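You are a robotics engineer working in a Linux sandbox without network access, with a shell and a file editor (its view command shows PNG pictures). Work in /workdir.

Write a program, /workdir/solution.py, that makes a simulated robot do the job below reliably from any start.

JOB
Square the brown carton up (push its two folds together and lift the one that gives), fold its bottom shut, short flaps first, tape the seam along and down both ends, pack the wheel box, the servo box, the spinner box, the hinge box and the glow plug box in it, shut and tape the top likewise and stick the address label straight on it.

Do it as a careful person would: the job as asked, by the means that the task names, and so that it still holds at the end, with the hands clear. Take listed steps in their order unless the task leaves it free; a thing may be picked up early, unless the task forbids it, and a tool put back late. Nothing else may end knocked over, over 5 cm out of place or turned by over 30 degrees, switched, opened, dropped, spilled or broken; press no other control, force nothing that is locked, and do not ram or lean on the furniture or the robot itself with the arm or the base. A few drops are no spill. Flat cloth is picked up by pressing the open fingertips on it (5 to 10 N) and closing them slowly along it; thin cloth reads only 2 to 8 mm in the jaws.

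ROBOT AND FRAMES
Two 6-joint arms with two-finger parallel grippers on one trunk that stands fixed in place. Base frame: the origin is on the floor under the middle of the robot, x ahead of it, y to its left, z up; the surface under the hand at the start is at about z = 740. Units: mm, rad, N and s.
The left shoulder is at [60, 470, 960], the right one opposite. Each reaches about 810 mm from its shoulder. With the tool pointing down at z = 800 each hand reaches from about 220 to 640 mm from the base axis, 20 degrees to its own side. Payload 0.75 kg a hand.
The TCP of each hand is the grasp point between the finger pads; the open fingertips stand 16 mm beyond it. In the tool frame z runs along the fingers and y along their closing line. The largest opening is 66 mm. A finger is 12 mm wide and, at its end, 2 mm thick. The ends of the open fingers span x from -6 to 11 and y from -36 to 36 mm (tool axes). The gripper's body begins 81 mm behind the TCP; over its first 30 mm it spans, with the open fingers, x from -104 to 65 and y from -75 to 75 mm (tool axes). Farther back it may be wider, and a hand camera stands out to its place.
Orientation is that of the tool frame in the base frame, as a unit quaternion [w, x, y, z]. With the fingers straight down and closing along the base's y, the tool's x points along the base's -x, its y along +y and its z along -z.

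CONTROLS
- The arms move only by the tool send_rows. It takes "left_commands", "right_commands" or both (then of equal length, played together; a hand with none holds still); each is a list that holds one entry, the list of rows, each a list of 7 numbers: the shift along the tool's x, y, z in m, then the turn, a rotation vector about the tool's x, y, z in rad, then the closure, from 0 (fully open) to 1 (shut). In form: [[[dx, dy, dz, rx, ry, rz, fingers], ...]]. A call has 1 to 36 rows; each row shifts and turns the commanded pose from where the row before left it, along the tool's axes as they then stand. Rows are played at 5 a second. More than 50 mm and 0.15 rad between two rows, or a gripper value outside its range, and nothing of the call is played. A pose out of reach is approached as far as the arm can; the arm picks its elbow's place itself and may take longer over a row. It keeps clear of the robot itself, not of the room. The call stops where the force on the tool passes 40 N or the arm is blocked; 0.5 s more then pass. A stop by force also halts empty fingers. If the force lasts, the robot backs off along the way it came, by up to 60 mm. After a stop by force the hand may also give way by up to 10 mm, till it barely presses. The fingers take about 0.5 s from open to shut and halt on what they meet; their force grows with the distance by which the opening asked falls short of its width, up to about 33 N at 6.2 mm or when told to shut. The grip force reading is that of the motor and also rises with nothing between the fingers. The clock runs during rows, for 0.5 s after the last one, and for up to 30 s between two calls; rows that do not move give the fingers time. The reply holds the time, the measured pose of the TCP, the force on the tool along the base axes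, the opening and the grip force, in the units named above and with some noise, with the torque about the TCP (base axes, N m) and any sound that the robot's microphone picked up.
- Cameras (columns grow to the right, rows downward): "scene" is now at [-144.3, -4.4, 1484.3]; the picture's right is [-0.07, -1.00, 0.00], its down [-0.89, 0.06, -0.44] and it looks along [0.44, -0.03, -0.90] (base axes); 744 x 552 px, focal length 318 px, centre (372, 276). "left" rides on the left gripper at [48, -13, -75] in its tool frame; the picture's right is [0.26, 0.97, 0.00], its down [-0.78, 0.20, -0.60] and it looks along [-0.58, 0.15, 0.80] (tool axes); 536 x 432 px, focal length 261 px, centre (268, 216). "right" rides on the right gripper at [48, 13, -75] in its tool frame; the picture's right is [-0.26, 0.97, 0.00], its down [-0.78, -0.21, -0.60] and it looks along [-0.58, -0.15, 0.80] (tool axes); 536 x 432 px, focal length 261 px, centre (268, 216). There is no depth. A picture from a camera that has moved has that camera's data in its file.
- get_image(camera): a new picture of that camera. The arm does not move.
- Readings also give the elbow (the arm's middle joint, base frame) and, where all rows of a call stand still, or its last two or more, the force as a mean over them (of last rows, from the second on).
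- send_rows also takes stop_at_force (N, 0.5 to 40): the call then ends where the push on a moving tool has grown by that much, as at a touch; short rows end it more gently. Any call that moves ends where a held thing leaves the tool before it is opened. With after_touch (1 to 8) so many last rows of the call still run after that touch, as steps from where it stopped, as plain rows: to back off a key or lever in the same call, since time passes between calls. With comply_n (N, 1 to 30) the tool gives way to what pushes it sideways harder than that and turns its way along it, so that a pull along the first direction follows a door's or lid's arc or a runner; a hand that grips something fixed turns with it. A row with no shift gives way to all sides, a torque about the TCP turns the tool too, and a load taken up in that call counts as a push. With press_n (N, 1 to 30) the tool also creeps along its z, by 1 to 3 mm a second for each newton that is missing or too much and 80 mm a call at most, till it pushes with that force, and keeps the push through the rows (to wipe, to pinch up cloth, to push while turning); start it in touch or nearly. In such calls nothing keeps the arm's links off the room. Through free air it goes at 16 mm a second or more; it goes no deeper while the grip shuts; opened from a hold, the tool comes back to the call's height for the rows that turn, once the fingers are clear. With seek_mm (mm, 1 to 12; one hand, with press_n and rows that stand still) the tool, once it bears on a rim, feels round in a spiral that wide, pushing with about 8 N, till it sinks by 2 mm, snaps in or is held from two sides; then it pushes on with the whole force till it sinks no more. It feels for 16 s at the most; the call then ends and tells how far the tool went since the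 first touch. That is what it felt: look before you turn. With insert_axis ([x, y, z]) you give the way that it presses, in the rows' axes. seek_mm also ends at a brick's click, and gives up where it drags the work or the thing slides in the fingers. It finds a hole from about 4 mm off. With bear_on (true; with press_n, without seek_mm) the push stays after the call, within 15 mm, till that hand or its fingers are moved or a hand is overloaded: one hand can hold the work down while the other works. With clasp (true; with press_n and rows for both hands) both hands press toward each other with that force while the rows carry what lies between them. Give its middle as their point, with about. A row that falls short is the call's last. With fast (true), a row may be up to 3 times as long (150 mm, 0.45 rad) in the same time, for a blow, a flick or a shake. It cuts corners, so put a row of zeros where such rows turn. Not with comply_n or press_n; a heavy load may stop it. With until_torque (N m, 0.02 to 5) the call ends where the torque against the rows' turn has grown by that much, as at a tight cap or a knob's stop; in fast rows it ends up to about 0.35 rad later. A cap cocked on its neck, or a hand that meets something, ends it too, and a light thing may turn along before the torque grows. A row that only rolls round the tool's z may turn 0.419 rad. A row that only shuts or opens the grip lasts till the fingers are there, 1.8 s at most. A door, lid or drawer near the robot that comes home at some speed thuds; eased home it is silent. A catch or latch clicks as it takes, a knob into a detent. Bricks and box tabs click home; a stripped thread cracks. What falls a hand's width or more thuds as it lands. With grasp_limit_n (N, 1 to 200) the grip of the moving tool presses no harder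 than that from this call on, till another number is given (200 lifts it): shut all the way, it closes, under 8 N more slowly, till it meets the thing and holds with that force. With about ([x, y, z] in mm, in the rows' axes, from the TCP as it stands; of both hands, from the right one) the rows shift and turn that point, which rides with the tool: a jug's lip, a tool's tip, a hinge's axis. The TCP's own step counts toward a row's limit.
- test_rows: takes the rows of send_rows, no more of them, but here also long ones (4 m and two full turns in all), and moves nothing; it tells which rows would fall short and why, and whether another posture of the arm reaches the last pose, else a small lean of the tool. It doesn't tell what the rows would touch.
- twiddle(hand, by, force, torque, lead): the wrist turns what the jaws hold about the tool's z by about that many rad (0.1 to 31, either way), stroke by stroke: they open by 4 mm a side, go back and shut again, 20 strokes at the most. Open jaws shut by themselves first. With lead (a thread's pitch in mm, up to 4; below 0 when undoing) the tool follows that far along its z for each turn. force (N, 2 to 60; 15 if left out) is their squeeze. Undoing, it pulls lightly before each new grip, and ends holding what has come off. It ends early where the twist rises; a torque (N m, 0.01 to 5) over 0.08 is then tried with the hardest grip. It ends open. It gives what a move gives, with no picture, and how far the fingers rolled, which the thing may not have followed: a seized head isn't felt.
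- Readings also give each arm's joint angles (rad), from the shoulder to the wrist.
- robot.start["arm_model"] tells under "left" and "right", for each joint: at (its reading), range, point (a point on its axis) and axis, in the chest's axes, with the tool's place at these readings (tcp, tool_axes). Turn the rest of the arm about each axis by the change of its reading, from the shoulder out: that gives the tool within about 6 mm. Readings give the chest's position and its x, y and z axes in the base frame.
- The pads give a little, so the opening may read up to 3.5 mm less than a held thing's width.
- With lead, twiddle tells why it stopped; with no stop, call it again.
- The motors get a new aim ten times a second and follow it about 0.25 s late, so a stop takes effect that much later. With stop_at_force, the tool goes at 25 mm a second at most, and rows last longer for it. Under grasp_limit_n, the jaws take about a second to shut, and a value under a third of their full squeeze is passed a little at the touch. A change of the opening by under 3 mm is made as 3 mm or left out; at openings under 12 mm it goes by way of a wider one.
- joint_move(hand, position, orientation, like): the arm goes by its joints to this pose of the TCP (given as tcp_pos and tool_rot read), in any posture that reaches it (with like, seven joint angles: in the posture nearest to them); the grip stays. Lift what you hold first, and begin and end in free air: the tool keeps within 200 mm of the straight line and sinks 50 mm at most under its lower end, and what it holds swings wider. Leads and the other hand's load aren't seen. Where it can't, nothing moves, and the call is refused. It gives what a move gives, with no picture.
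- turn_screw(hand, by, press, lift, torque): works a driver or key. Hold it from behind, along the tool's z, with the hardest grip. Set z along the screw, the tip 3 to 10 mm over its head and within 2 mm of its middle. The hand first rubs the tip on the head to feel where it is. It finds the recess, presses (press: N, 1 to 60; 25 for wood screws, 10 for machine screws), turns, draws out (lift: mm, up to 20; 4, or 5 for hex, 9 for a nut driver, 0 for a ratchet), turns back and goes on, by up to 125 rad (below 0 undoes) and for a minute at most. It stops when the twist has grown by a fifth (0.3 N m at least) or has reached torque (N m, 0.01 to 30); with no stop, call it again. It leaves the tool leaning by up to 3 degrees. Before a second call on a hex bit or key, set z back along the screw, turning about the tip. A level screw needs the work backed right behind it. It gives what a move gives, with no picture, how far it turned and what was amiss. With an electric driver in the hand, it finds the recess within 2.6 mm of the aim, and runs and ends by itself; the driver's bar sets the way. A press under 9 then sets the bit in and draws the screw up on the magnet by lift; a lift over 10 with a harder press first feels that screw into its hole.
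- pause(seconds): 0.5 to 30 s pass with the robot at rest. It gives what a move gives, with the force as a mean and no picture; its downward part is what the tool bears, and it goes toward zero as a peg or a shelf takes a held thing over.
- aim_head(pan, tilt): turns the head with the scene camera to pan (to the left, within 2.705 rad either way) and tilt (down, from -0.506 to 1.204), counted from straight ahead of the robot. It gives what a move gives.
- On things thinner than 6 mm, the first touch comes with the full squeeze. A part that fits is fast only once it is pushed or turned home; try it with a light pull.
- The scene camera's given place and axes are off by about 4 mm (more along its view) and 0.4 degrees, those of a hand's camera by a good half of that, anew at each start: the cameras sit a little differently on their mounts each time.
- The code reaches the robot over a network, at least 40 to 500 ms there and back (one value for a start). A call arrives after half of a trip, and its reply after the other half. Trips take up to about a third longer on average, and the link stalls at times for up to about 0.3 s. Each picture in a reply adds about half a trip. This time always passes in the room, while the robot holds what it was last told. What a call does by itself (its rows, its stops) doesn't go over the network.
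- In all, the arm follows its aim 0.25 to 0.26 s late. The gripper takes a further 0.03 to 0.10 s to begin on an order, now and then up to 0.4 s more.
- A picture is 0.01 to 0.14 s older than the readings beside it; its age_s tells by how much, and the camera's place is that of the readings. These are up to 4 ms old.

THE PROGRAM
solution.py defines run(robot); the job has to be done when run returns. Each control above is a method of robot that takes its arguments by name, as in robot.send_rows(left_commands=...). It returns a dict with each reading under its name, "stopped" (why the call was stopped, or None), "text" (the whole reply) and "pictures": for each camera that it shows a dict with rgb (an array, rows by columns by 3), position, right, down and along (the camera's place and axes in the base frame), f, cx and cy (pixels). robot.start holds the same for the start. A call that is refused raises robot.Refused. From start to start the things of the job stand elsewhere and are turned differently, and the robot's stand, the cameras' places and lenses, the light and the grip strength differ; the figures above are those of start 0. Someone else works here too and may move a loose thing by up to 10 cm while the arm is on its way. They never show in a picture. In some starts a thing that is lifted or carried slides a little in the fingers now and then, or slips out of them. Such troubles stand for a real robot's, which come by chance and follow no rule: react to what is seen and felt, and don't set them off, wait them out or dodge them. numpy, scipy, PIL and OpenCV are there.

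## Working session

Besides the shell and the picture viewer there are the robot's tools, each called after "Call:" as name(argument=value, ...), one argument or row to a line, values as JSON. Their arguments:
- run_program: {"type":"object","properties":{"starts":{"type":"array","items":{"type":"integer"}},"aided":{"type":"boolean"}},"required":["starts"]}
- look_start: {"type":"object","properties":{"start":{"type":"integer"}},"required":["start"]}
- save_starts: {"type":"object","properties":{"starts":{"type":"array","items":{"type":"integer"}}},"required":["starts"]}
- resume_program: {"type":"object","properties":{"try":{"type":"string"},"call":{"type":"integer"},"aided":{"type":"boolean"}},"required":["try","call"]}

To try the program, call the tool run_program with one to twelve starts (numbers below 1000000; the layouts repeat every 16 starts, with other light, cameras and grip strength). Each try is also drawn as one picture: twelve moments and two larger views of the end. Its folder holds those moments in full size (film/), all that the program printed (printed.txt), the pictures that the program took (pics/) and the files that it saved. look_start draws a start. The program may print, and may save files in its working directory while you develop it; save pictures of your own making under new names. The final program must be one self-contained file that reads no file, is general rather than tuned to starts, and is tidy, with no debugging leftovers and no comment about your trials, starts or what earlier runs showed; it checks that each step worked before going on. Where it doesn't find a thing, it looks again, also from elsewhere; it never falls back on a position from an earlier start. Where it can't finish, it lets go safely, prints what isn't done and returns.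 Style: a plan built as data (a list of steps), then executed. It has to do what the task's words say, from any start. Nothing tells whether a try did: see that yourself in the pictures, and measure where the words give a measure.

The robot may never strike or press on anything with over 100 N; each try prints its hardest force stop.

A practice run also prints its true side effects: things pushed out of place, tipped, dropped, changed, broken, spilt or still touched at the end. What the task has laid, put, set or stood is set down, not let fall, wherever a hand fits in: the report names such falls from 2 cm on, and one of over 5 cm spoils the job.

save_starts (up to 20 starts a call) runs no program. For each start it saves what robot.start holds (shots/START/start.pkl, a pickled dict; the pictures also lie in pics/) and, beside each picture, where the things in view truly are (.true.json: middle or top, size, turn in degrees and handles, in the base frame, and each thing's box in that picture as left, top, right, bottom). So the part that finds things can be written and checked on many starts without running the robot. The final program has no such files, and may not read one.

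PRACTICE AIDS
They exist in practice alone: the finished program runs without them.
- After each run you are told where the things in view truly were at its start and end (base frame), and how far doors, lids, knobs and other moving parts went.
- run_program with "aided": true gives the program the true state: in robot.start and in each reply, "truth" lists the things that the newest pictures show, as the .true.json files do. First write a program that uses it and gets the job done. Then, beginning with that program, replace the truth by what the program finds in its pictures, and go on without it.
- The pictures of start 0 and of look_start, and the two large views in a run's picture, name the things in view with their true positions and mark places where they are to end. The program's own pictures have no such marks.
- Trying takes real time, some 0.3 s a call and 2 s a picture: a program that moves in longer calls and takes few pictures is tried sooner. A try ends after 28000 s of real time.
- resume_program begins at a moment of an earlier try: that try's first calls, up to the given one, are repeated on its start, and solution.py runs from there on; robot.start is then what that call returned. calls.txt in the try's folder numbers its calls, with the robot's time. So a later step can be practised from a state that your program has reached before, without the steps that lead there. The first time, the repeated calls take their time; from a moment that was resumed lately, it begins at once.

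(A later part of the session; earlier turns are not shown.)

Call:
resume_program(
  try="049_start2",
  call=157,
  aided=true,
)

```text
start 2: the program ran to its end; ended at 344 s after 24 calls; force stops 0; side effects: none; picture: runs/050_start2/film.png
truly, at the start (base frame, mm): brown carton middle [420.0, -10.0, 742.0], turned -90.0 degrees; wheel box middle [407.0, 209.0, 753.0], turned 68.0 degrees; brown carton inside top [375.0, -10.0, 818.0], turned -90.0 degrees; servo box middle [318.0, 365.0, 755.0], turned -176.0 degrees; spinner box middle [278.0, 212.0, 760.0], turned 89.0 degrees; hinge box middle [498.0, 342.0, 750.0], turned -34.0 degrees; glow plug box middle [283.0, 283.0, 751.0], turned 179.0 degrees; address label middle [555.0, -375.0, 815.0], turned -90.0 degrees; brown carton front bottom flap middle [331.0, -10.0, 742.0], turned to 0.0 degrees (shut 90.0, open 0.0); brown carton left bottom flap middle [335.0, 25.0, 748.0], turned to 0.0 degrees (shut 90.0, open 0.0); brown carton back bottom flap middle [331.0, -160.0, 751.0], turned to 0.0 degrees (shut 90.0, open 0.0); brown carton left wall middle [420.0, 25.0, 748.0], turned to 2.0 degrees (shut 90.0, open 0.0); brown carton back wall middle [420.0, -160.0, 751.0], turned to 178.0 degrees (shut 90.0, open 0.0); brown carton left top flap middle [505.0, 25.0, 748.0], turned to 0.0 degrees (shut 90.0, open 0.0); brown carton front top flap middle [509.0, -10.0, 742.0], turned to 0.0 degrees (shut 90.0, open 0.0); brown carton back top flap middle [509.0, -160.0, 751.0], turned to 0.0 degrees (shut 90.0, open 0.0)
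truly, at the end (base frame, mm): brown carton middle [278.0, -100.0, 866.0], turned -88.0 degrees; wheel box middle [407.0, 212.0, 753.0], turned 68.0 degrees; brown carton inside top [354.0, -96.0, 911.0], turned -88.0 degrees; servo box middle [318.0, 365.0, 755.0], turned -176.0 degrees; spinner box middle [278.0, 212.0, 760.0], turned 89.0 degrees; hinge box middle [498.0, 342.0, 750.0], turned -34.0 degrees; glow plug box middle [283.0, 283.0, 751.0], turned 179.0 degrees; address label middle [555.0, -375.0, 815.0], turned -90.0 degrees; brown carton left wall middle [350.0, 12.0, 866.0], turned to 87.6 degrees (shut 90.0, open 0.0); brown carton right wall middle [359.0, -211.0, 866.0], turned to 87.6 degrees (shut 90.0, open 0.0); brown carton right bottom flap middle [359.0, -173.0, 912.0], turned to 92.3 degrees (shut 90.0, open 0.0); brown carton left bottom flap middle [350.0, -25.0, 908.0], turned to 98.5 degrees (shut 90.0, open 0.0); brown carton back bottom flap middle [393.0, -101.0, 917.0], turned to 90.2 degrees (shut 90.0, open 0.0); brown carton left top flap middle [350.0, 12.0, 782.0], turned to -0.0 degrees (shut 90.0, open 0.0); brown carton right top flap middle [359.0, -211.0, 782.0], turned to -0.0 degrees (shut 90.0, open 0.0); brown carton front bottom flap middle [316.0, -98.0, 917.0], turned to 90.4 degrees (shut 90.0, open 0.0)
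truly, parts that move: brown carton front bottom flap turns from 90 (shut) to 0 (open) degrees: 0 at the start, 0 to 90.5 on the way, 90.4 at the end; brown carton left bottom flap turns from 90 (shut) to 0 (open) degrees: 0 at the start, 0 to 98.8 on the way, 98.5 at the end; brown carton back bottom flap turns from 90 (shut) to 0 (open) degrees: 0 at the start, 0 to 90.4 on the way, 90.2 at the end; brown carton left wall turns from 90 (shut) to 0 (open) degrees: 2 at the start, 2 to 87.7 on the way, 87.6 at the end; brown carton back wall turns from 90 (shut) to 0 (open) degrees: 178 at the start, 92.3 to 178 on the way, 92.4 at the end; brown carton left top flap turns from 90 (shut) to 0 (open) degrees: 0 at the start, 0 to 0 on the way, -0 at the end; brown carton front top flap turns from 90 (shut) to 0 (open) degrees: 0 at the start, 0 to 1.8 on the way, 0.9 at the end; brown carton back top flap turns from 90 (shut) to 0 (open) degrees: 0 at the start, -1.4 to 2 on the way, -1.4 at the end
```

```bash
cd /workdir && tools/show | sed 's/bbf.*(/(/' | cut -c1-120
```

```text
158 318s l goal [380. 13. 896.] err [ 12.9 20.1 -14.3] 2.5 F [-7.3 34.3 2.5] w 65.8 g 0.0 
158 318s r goal [ 380. -211. 896.] err [ 10. -21.9 -7. ] 2.9 F [ -3.5 -30.7 2.1] w 65.5 g 0.0 
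 snap1 call 159 ('carton', [292.0, -99.0, 867.0], -88.0, 90)
160 320s l goal [380. 13. 904.] err [ 14.7 20. -17.6] 2.8 F [-0.3 28. -5.3] w 65.8 g 0.1 
160 320s r goal [ 380. -211. 904.] err [ 9.8 -21.8 -6.6] 3.2 F [ -0.7 -28.1 -4.9] w 65.5 g 0.0 
 snap2 call 161 ('carton', [292.0, -99.0, 869.0], -89.0, 90)
162 322s l goal [380. 13. 916.] err [ 14.9 20.5 -17.4] 3.0 F [-1.4 27.7 -6. ] w 65.8 g 0.0 
162 322s r goal [ 380. -211. 916.] err [ 10.3 -21.3 -6.7] 3.2 F [ -1.2 -28.1 -4.5] w 65.5 g 0.0 
 snap3 call 163 ('carton', [292.0, -99.0, 869.0], -89.0, 90)
164 325s l goal [380. 13. 931.] err [ 15.6 20.1 -18. ] 2.8 F [ 3.5 26.9 -4.7] w 65.8 g 0.0 
164 325s r goal [ 380. -211. 931.] err [ 10. -20.9 -8.5] 3.3 F [ -1.8 -29.2 -4.9] w 65.8 g 0.4 
 snap4 call 165 ('carton', [291.0, -99.0, 870.0], -89.0, 90)
166 327s l goal [380. 13. 916.] err [ 17. 22.1 -13.6] 2.9 F [ 1.7 31.3 2.7] w 65.8 g 0.0 
166 327s r goal [ 380. -211. 916.] err [ 11.8 -19.4 -0.4] 2.9 F [ -0.7 -37.2 14.8] w 65.8 g 0.4 
 snap5 call 167 ('carton', [292.0, -96.0, 866.0], -89.0, 90)
168 329s l goal [380. 13. 931.] err [ 18.8 21.6 -17.3] 2.9 F [ 0.3 28. -6.2] w 65.8 g 0.0 
168 329s r goal [ 380. -211. 931.] err [ 10.3 -19.6 -5.7] 3.0 F [ -2.2 -29.2 -4.5] w 65.8 g 0.2 
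 snap6 call 169 ('carton', [291.0, -98.0, 871.0], -89.0, 90)
170 331s l goal [380. 21. 916.] err [14.5 13.5 -3.3] 1.5 F [ 1.8 17.4 6.6] w 65.8 g 0.1 
170 331s r goal [ 380. -219. 916.] err [ 6.7 -11.7 -0.8] 2.3 F [ 1. -19.6 6.4] w 65.5 g 0.1 
 snap7 call 171 ('carton', [287.0, -96.0, 866.0], -89.0, 90)
172 333s l goal [380. 26. 916.] err [11.3 8.6 -3.5] 1.0 F [ 6.3 6.3 -1.3] w 65.8 g 0.0 
172 333s r goal [ 380. -224. 916.] err [ 4.3 -7. -0.7] 1.8 F [ 5.5 -8. -2.6] w 65.5 g 0.1 
 snap8 call 173 ('carton', [284.0, -97.0, 866.0], -89.0, 90)
174 334s l goal [380. 29. 916.] err [ 5.2 4.5 -3.7] 0.4 F [ 6.7 0.7 -2.4] w 66.1 g 0.0 
174 334s r goal [ 380. -227. 916.] err [ 1.7 -4.4 -0.1] 1.2 F [ 4.1 -3.2 -3.5] w 65.8 g 0.0 
 snap9 call 175 ('carton', [279.0, -99.0, 867.0], -88.0, 90)
176 336s l goal [380. 32. 916.] err [ 0.2 1.3 -3.1] 0.5 F [ 6.3 -4.4 -4. ] w 66.1 g 0.1 
176 336s r goal [ 380. -230. 916.] err [ 0. -1.1 0.8] 0.6 F [ 4.9 1.1 -3.3] w 65.8 g 0.1 
 snap10 call 177 ('carton', [278.0, -100.0, 866.0], -88.0, 90)
178 339s l goal [380. 53. 916.] err [-1.1 -1.2 -2.8] 0.8 F [ 5.9 -5.2 -4.5] w 66.1 g 0.0 
178 339s r goal [ 380. -251. 916.] err [ 1.7 -1.2 -0.6] 0.3 F [ 5.7 1.8 -3.1] w 65.8 g 0.1 
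179 340s l goal [380. 53. 931.] err [-1.7 -0.3 -3.5] 0.6 F [ 0.3 0.3 -4. ] w 66.1 g 0.0 
179 340s r goal [ 380. -251. 931.] err [ 1. -1.7 -0.2] 0.5 F [ 1.4 0.3 -4.6] w 65.8 g 0.0 
180 342s l goal [380. 53. 916.] err [-2. 0.6 -1.4] 0.3 F [-0.1 0.5 3.1] w 66.1 g 0.1 
180 342s r goal [ 380. -251. 916.] err [ 1. -2.2 -0.4] 0.3 F [ 1.6 -0.6 1.7] w 65.8 g 0.0 
181 344s l goal [380. 53. 931.] err [-2.2 0.7 -3.2] 0.7 F [-0.4 -0.7 -3.7] w 66.1 g 0.1 
181 344s r goal [ 380. -251. 931.] err [ 1.8 -1.6 0.3] 0.7 F [-1.2 -0.4 -4.9] w 65.8 g 0.0 
```

```bash
cd /workdir; ls; ls dev src tools; wc -l src/* dev/*.py | tail -40
```

```text
dev
pics
runs
shots
solution.py
src
start0
tools
v
dev:
base0.py
cal2v.py
cal_start2.py
core.py
e10.py
e11.py
e12.py
e13.py
e14.py
e15.py
e16.py
e17.py
e18.py
e19.py
e2.py
e20.py
e21.py
e22.py
e23.py
e24.py
e3.py
e4.py
e5.py
e6.py
e7.py
e8.py
e9.py
harness.py
lib1.py
lib2.py
r1.py
r2.py
r3.py
r4.py

src:
10_core.py
20_sight.py

tools:
build.py
cal.py
cal2.py
dry.py
dump.py
fric.py
geo.py
last
mont.py
off.py
rect.py
show
  454 src/10_core.py
   49 src/20_sight.py
   41 dev/base0.py
    1 dev/cal2v.py
    4 dev/cal_start2.py
  120 dev/core.py
   21 dev/e10.py
   65 dev/e11.py
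   41 dev/e12.py
   29 dev/e13.py
   39 dev/e14.py
   26 dev/e15.py
   37 dev/e16.py
   42 dev/e17.py
   13 dev/e18.py
   15 dev/e19.py
   12 dev/e2.py
   13 dev/e20.py
   19 dev/e21.py
   20 dev/e22.py
   20 dev/e23.py
   10 dev/e24.py
   17 dev/e3.py
   20 dev/e4.py
   15 dev/e5.py
   13 dev/e6.py
   24 dev/e7.py
   22 dev/e8.py
   30 dev/e9.py
   72 dev/harness.py
   16 dev/lib1.py
   39 dev/lib2.py
   32 dev/r1.py
    8 dev/r2.py
   21 dev/r3.py
   16 dev/r4.py
 1436 total
```

```bash
cd /workdir; cat src/10_core.py
```

```text
import cv2
import numpy as np
from scipy.optimize import least_squares
from scipy.spatial import cKDTree
from scipy.spatial.transform import Rotation

# Lengths are in mm, angles in rad unless a name or call says degrees. A pose is a 4x4 matrix.

PI = np.pi
X, Y, Z = np.eye(3)
rad, deg = np.radians, np.degrees
norm = np.linalg.norm

BENCH = 740.0


class Trouble(Exception):
    """A step cannot be carried out or has not worked."""


# ---------------------------------------------------------------- geometry

def vec(*values):
    return np.array(values, float)


def unit(v):
    return np.asarray(v, float) / norm(v)


def wrap(angle, period=2 * PI):
    return (angle + period / 2) % period - period / 2


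def rot(turn):
    return cv2.Rodrigues(np.asarray(turn, float))[0]


def rot_x(a):
    c, s = np.cos(a), np.sin(a)
    return np.array([[1, 0, 0], [0, c, -s], [0, s, c]])


def rot_y(a):
    c, s = np.cos(a), np.sin(a)
    return np.array([[c, 0, s], [0, 1, 0], [-s, 0, c]])


def rot_z(a):
    c, s = np.cos(a), np.sin(a)
    return np.array([[c, -s, 0], [s, c, 0], [0, 0, 1]])


def turn_of(matrix):
    return Rotation.from_matrix(matrix[:3, :3]).as_rotvec()


def pose(place=(0, 0, 0), axes=np.eye(3)):
    result = np.eye(4)
    result[:3, :3], result[:3, 3] = axes, place
    return result


def inverse(p):
    return pose(-p[:3, :3].T @ p[:3, 3], p[:3, :3].T)


def apply(p, points):
    return np.asarray(points, float) @ p[:3, :3].T + p[:3, 3]


def shifted(p, by):
    return pose(p[:3, 3] + by, p[:3, :3])


def turned(p, turn, about):
    return pose(about, rot(turn)) @ pose(-np.asarray(about, float)) @ p


def blend(a, b, share):
    return pose(a[:3, 3] + share * (b[:3, 3] - a[:3, 3]), a[:3, :3] @ rot(share * turn_of(inverse(a) @ b)))


def gap(a, b):
    """Distance and angle between two poses."""
    return norm(a[:3, 3] - b[:3, 3]), norm(turn_of(inverse(a) @ b))


def between(keys, parts=4):
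    """Rows of numbers in even steps from each key row to the next."""
    keys = np.array(keys, float)
    return [keys[0]] + [a + (b - a) * (k + 1) / parts for a, b in zip(keys, keys[1:]) for k in range(parts)]


def heading(angle):
    return vec(np.cos(angle), np.sin(angle), 0)


def yaw_of(v):
    return np.arctan2(v[1], v[0])


def tool_axes(along, x=None, y=None):
    """Tool axes with the fingers along a direction, and its x or its y as near as can be to a given one."""
    z = unit(along)
    x = unit(np.cross(y, z)) if x is None else unit(x - z * (x @ z))
    return np.column_stack([x, np.cross(z, x), z])


def tool_at(point, axes, tip=(0, 0, 0)):
    """The tool pose that puts a point of the tool (given in its own frame) at a point in the room."""
    return pose(point - axes @ np.asarray(tip, float), axes)


def spins(angles, axis):
    """Rotation matrices about one base axis, for an array of angles."""
    i, j = (axis + 1) % 3, (axis + 2) % 3
    m = np.zeros(angles.shape + (3, 3))
    m[..., axis, axis], m[..., i, i], m[..., j, j] = 1, np.cos(angles), np.cos(angles)
    m[..., j, i], m[..., i, j] = np.sin(angles), -np.sin(angles)
    return m


def box_distance(frame, half, points):
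    """Signed distance of points from a box."""
    beyond = np.abs(apply(inverse(frame), points)) - half
    return norm(np.maximum(beyond, 0), axis=-1) + np.minimum(beyond.max(-1), 0)


# ---------------------------------------------------------------- one arm

UPPER_ARM, FOREARM, HAND = vec(59.55, 0, 300), 300.0, 199.75
JOINT_LOW = vec(-3.054, -1.815, 0.035, -3.054, -1.832, -3.054)
JOINT_HIGH = vec(3.054, 1.221, 3.106, 3.054, 2.199, 3.054)
FULL_OPENING = 66.0


def hand_balls(width):
    """Balls (x, y, z, radius in the tool frame) that cover a hand."""
    fingers = [(2, side * (width / 2 + out), z, radius) for side in (1, -1)
               for out, z, radius in ((1, 11, 9), (5, -8, 14), (10, -33, 20), (14, -61, 27))]
    rail = [(x, y, -96, 25) for x in (-12, 17) for y in (-57, -19, 19, 57)]
    cameras = [(-82, 0, -112, 40), (-45, 0, -120, 26), (48, 0, -85, 28)]
    return np.array(fingers + rail + cameras + [(0, 0, z, 42) for z in (-135, -170, -200)], float)


class Arm:
    """Kinematics, calibration and friction model of one arm. Joint vectors are as the motors read them."""

    def __init__(self, side, start):
        self.side = side
        self.sign = 1 if side == 'right' else -1
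        self.shoulder = vec(*start['arm_model'][side]['point'][1]) + vec(*start['chest position']).round()
        self.errors = np.zeros(18)  # joint zeros (6), base shift and turn (6), camera shift and turn (6)
        self.take(start)
        self.restart()
        self.closure = 0.0
        self.load = np.zeros((0, 4))  # balls that cover what the hand carries

    def take(self, reply):
        w, x, y, z = reply[self.side + '_tool_rot']
        self.read_pose = pose(reply[self.side + '_tcp_pos'], Rotation.from_quat([x, y, z, w]).as_matrix())
        self.joints = np.delete(reply[self.side + '_joint angles'], 2)
        self.force = vec(*reply[self.side + '_ft_force'])
        self.width = reply[self.side + '_width']

    def restart(self):
        """The commanded pose has become the measured one."""
        self.commanded = self.read_pose.copy()
        self.aim = self.joints.copy()
        self.lean = np.zeros(6)
        self.trim = np.zeros(6)

    def chain(self, q):
        """Elbow, wrist and tool pose of the ideal arm."""
        s = self.sign
        upper = rot_z(s * q[0]) @ rot_y(q[1])
        fore = upper @ rot_y(q[2])
        elbow = self.shoulder + upper @ UPPER_ARM
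        wrist = elbow + FOREARM * fore[:, 2]
        axes = fore @ rot_z(s * q[3]) @ rot_y(q[4]) @ rot_z(s * q[5])
        return elbow, wrist, pose(wrist + HAND * axes[:, 2], axes)

    def ideal(self, q):
        return self.chain(q)[2]

    def balls(self, q):
        """Centres and radii of balls that cover the arm and its load, for an array of joint vectors."""
        q, s = q + self.errors[:6], self.sign
        upper = spins(s * q[..., 0], 2) @ spins(q[..., 1], 1)
        fore = upper @ spins(q[..., 2], 1)
        axes = fore @ spins(s * q[..., 3], 2) @ spins(q[..., 4], 1) @ spins(s * q[..., 5], 2)
        elbow = (self.shoulder + upper @ UPPER_ARM)[..., None, :]
        links = elbow + np.linspace(0, FOREARM, 6)[:, None] * fore[..., None, :, 2]
        hand = np.vstack([hand_balls(self.width), self.load])
        held = links[..., -1:, :] + (hand[:, :3] + HAND * Z) @ np.swapaxes(axes, -1, -2)
        return np.concatenate([links, held], -2), np.r_[[40] * 6, hand[:, 3]]

    def base_error(self, errors):
        return shifted(turned(np.eye(4), errors[9:12], self.shoulder), errors[6:9])

    def true(self, q, errors=None):
        errors = self.errors if errors is None else errors
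        return self.base_error(errors) @ self.ideal(q + errors[:6])

    @property
    def at(self):
        """Where the tool truly is."""
        return self.true(self.joints) @ inverse(self.ideal(self.joints)) @ self.read_pose

    @property
    def goal(self):
        """Where the tool is meant to be."""
        return self.true(self.aim)

    def postures(self, target):
        """The joint vectors (wrist bent one way or the other) that put the tool at a true pose."""
        p, s = inverse(self.base_error(self.errors)) @ target, self.sign
        w = p[:3, 3] - HAND * p[:3, 2] - self.shoulder
        upper = norm(UPPER_ARM)
        cosine = (w @ w - upper ** 2 - FOREARM ** 2) / (2 * upper * FOREARM)
        if abs(cosine) > 0.995:
            return []
        bend, kink = np.arccos(cosine), np.arctan2(UPPER_ARM[0], UPPER_ARM[2])
        slope = np.arctan2(np.hypot(w[0], w[1]), w[2])
        lift = slope - np.arctan2(FOREARM * np.sin(bend), upper + FOREARM * np.cos(bend)) - kink
        m = (rot_z(yaw_of(w)) @ rot_y(lift + bend + kink)).T @ p[:3, :3]
        return [vec(s * yaw_of(w), lift, bend + kink, s * np.arctan2(k * m[1, 2], k * m[0, 2]),
                    k * np.arccos(np.clip(m[2, 2], -1, 1)), s * np.arctan2(k * m[2, 1], -k * m[2, 0]))
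                - self.errors[:6] for k in (1, -1)]

    @staticmethod
    def slack(q):
        return min((q - JOINT_LOW).min(), (JOINT_HIGH - q).min())

    def follow(self, poses, q=None):
        """The joints along a run of true poses, or None where the arm cannot follow it."""
        q, track = self.aim if q is None else q, []
        for p in poses:
            options = [q + wrap(option - q) for option in self.postures(p)]
            if not options:
                return None
            q = min(options, key=lambda option: np.abs(option - q).sum())
            if self.slack(q) < 0.02:
                return None
            track.append(q)
        return track

    def rate(self, poses):
        """How awkward a run of true poses is for the arm, and the joints from which it goes best (or None)."""
        dense = poses[:1] + [blend(a, b, k / 4) for a, b in zip(poses, poses[1:]) for k in range(1, 5)]
        best, least = None, np.inf
        for q in self.postures(poses[0]):
            track = self.follow(dense, wrap(q))
            if track:
                travel = np.abs(np.diff([self.aim] + track, axis=0)).sum()
                cost = travel + 40 * max(0, 0.25 - min(map(self.slack, track)))
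                if cost < least:
                    best, least = track[0], cost
        return least, best

    def posture_for(self, poses):
        return self.rate(poses)[1]

    def easiest(self, runs):
        """Of several runs of true poses, the one that suits the arm best."""
        costs = [self.rate(poses)[0] for poses in runs]
        if min(costs) == np.inf:
            raise Trouble(f'the {self.side} arm cannot follow a path from {runs[0][0][:3, 3].round()}')
        return runs[int(np.argmin(costs))]

    def command_for(self, q):
        """Aims at these joints; returns the joints to command, given that each trails by its friction."""
        self.lean = np.clip(self.lean + (q - self.aim) / 0.0015, -1, 1)
        self.aim = q
        reach = norm((self.chain(q)[1] - self.shoulder)[:2])
        rising = vec(-3, 2, 0, -3, -2, -4)
        falling = vec(2, 18 + 0.048 * reach, 15, 4, 4.5, 2)
        lag = (rising + falling + self.lean * (rising - falling)) / 2000
        return np.clip(q - lag - self.trim, JOINT_LOW + 0.004, JOINT_HIGH - 0.004)


# ---------------------------------------------------------------- both arms and the head

ROW_TIME, ROWS_PER_CALL = 0.2, 36
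MARGIN = 25.0


def closure_for(width):
    return float(np.clip(1 - width / FULL_OPENING, 0, 1))


class Body:
    """Moves the arms to true poses."""

    def __init__(self, robot):
        self.robot = robot
        self.reply = robot.start
        self.left, self.right = Arm('left', robot.start), Arm('right', robot.start)
        self.arms = (self.left, self.right)
        self.obstacles = {'bench and low things': (pose((400, 0, 0)), vec(900, 1500, BENCH + 50)),
                          'own stand': (pose((-122, 0, 0)), vec(300, 900, 833)),
                          'own head': (pose((-190, 0, 1100)), vec(130, 150, 500))}

    def call(self, control, **arguments):
        reply = getattr(self.robot, control)(**arguments)
        if 'left_tcp_pos' in reply:
            self.reply = reply
            for arm in self.arms:
                arm.take(reply)
        return reply

    def anchor(self, arm):
        """Makes the commanded pose known again, with the hand in free air."""
        target = arm.ideal(arm.joints - vec(0, 0.015, 0.005, 0, 0, 0))
        x, y, z, w = Rotation.from_matrix(target[:3, :3]).as_quat().tolist()
        try:
            self.call('joint_move', hand=arm.side, position=target[:3, 3].tolist(), orientation=[w, x, y, z],
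                      like=np.insert(arm.joints, 2, 0).tolist())
        except self.robot.Refused:
            return
        arm.restart()
        arm.commanded = target

    def play(self, tracks, widths=None, **options):
        """Plays joint tracks, one entry a row. Returns why it was stopped, or None."""
        count = max(len(track) for track in tracks.values())
        poses, closures = {}, {}
        for arm, track in tracks.items():
            track = list(track) + [track[-1]] * (count - len(track))
            poses[arm] = [arm.commanded] + [arm.ideal(arm.command_for(q)) for q in track]
            width = (widths or {}).get(arm)
            closures[arm] = ([arm.closure] * count if width is None else
                             [closure_for(w) for w in np.broadcast_to(width, count)])
        rows = {arm: [] for arm in tracks}
        for i in range(count):
            steps = [gap(p[i], p[i + 1]) for p in poses.values()]
            parts = int(max(max(d / 49, a / 0.147) for d, a in steps)) + 1
            for arm, p in poses.items():
                for k in range(parts):
                    step = inverse(blend(p[i], p[i + 1], k / parts)) @ blend(p[i], p[i + 1], (k + 1) / parts)
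                    rows[arm].append([*(step[:3, 3] / 1000).tolist(), *turn_of(step).tolist(), closures[arm][i]])
        for arm in tracks:
            arm.commanded, arm.closure = poses[arm][-1], closures[arm][-1]
        for first in range(0, len(rows[arm]), ROWS_PER_CALL):
            commands = {arm.side + '_commands': [rows[arm][first:first + ROWS_PER_CALL]] for arm in tracks}
            reply = self.call('send_rows', **commands, **options)
            stop = reply['stopped'] or next((key for key in reply if 'out of reach' in key), None)
            if stop:
                for arm in tracks:
                    arm.restart()
                return stop
        return None

    def lines(self, routes, speed, turning):
        """Joint tracks along straight lines through the poses of each route, the arms keeping step,
        and how many legs of the routes are done after each row."""
        routes = {arm: [arm.goal] + (route if isinstance(route, list) else [route]) for arm, route in routes.items()}
        poses, done = {arm: [] for arm in routes}, []
        for i in range(max(len(route) for route in routes.values()) - 1):
            legs = {arm: (route[min(i, len(route) - 1)], route[min(i + 1, len(route) - 1)])
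                    for arm, route in routes.items()}
            time = max(max(d / speed, a / turning) for d, a in (gap(*leg) for leg in legs.values()))
            count = max(1, int(np.ceil(time / ROW_TIME - 0.05)))
            done += [i + (k + 1) / count for k in range(count)]
            for arm, leg in legs.items():
                poses[arm] += [blend(*leg, (k + 1) / count) for k in range(count)]
        tracks = {arm: arm.follow(poses[arm]) for arm in routes}
        for arm, track in tracks.items():
            if track is None:
                raise Trouble(f'the {arm.side} arm cannot reach {routes[arm][-1][:3, 3].round()}')
        return tracks, done

    def move(self, routes, speed=150, turning=0.65, widths=None, dwell=0, **options):
        """Follows routes of true poses. A hand's width is one number, or one for each pose of its route."""
        tracks, done = self.lines(routes, speed, turning)
        widths = {arm: np.interp(done + done[-1:] * dwell, 1 + np.arange(np.size(w)), np.ravel(w))
                  for arm, w in (widths or {}).items()}
        return self.play({arm: track + [track[-1]] * dwell for arm, track in tracks.items()}, widths, **options)

    def clearance(self, arm, q, others):
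        """How near the arm comes to the obstacles and to the other arm's postures, for an array of joint vectors."""
        centres, radii = arm.balls(q)
        nearest = np.min([box_distance(*box, centres) for box in self.obstacles.values()], axis=0)
        other = self.left if arm is self.right else self.right
        far_centres, far_radii = other.balls(np.array(others))
        spans, which = cKDTree(far_centres.reshape(-1, 3)).query(centres, distance_upper_bound=150)
        nearest = np.minimum(nearest, spans - np.take(far_radii, which, mode='wrap'))
        return (nearest - radii).min(-1)

    def detour(self, arm, end, others):
        """A short, smooth curve of joint vectors to the end that keeps clear of everything known."""
        s = np.linspace(0, 1, 41)[:, None]
        straight = arm.aim + s * (end - arm.aim)
        bumps = np.hstack([3 * s * (1 - s) ** 2, 3 * s ** 2 * (1 - s)])
        ends = self.clearance(arm, straight[[0, -1]], others)
        wanted = np.minimum(MARGIN, np.minimum(ends[0] + 150 * s, ends[1] + 150 * (1 - s))).ravel()

        def judge(bends):
            curves = straight + bumps @ bends
            short = np.maximum(0, wanted - self.clearance(arm, curves, others))
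            beyond = np.maximum(0, np.maximum(JOINT_LOW + 0.02 - curves, curves - JOINT_HIGH + 0.02))
            length = norm(np.diff(curves, axis=1) * (2, 2, 1.5, 1, 1, 1), axis=2).sum(1)
            return length + 0.03 * short.sum(1) + 0.1 * short.max(1) + 50 * beyond.sum((1, 2)), short.max(1)

        dice = np.random.default_rng(0)
        best = np.zeros((2, 6))
        for spread in (0.5, 0.9, 1.3):
            if judge(best[None])[1][0] < 6:
                return straight + bumps @ best
            middle, scatter = np.tile(vec(0, -0.3, -0.1, 0, 0, 0), (2, 1)), np.full((2, 6), spread)
            for _ in range(12):
                bends = np.concatenate([[best], middle + scatter * dice.normal(size=(47, 2, 6))])
                elite = bends[np.argsort(judge(bends)[0])[:8]]
                best, middle, scatter = elite[0], elite.mean(0), 0.5 * scatter + 0.5 * elite.std(0)
        if judge(best[None])[1][0] > MARGIN - 4:
            raise Trouble(f'the {arm.side} arm finds no free way to {arm.true(end)[:3, 3].round()}')
        return straight + bumps @ best

    def swing(self, targets, widths=None, speed=220, turning=0.7):
        """Goes through free air to a joint vector, or to the first of a run of true poses."""
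        ends = {}
        for arm, target in targets.items():
            ends[arm] = arm.posture_for(target) if isinstance(target, list) else target
            if ends[arm] is None:
                raise Trouble(f'the {arm.side} arm cannot follow a path from {target[0][:3, 3].round()}')
        tracks = {}
        for arm, end in ends.items():
            other = self.left if arm is self.right else self.right
            curve = self.detour(arm, end, tracks.get(other, [other.aim, ends.get(other, other.aim)]))
            poses = [arm.ideal(q) for q in curve]
            steps = np.array([gap(a, b) for a, b in zip(poses, poses[1:])]) / (speed, turning)
            times = np.maximum(steps.max(1), np.abs(np.diff(curve, axis=0)).max(1) / (1.7 * turning))
            clock = np.r_[0, np.cumsum(times + 1e-6)]
            ticks = np.linspace(0, clock[-1], int(np.ceil(clock[-1] / ROW_TIME)) + 1)[1:]
            tracks[arm] = list(np.column_stack([np.interp(ticks, clock, joint) for joint in curve.T]))
        return self.play(tracks, widths)

    def settle(self, *arms, within=1.2, tries=3):
        """Works off what is left between where the hands are and where they are meant to be."""
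        for _ in range(tries):
            off = [arm for arm in arms if gap(arm.at, arm.goal)[0] > within]
            if not off:
                return
            for arm in off:
                miss = arm.joints - arm.aim
                moved = np.abs(miss) > 0.0012
                same_way = moved & (np.sign(-miss) == np.sign(arm.lean))
                arm.trim = np.clip(arm.trim + np.where(same_way, miss, 0), -0.06, 0.06)
                arm.lean = np.where(moved, np.sign(-miss), arm.lean)
            self.play({arm: [arm.aim] * 2 for arm in off})

    def grip(self, widths, rows=4, **options):
        return self.play({arm: [arm.aim] * rows for arm in widths}, widths, **options)
```

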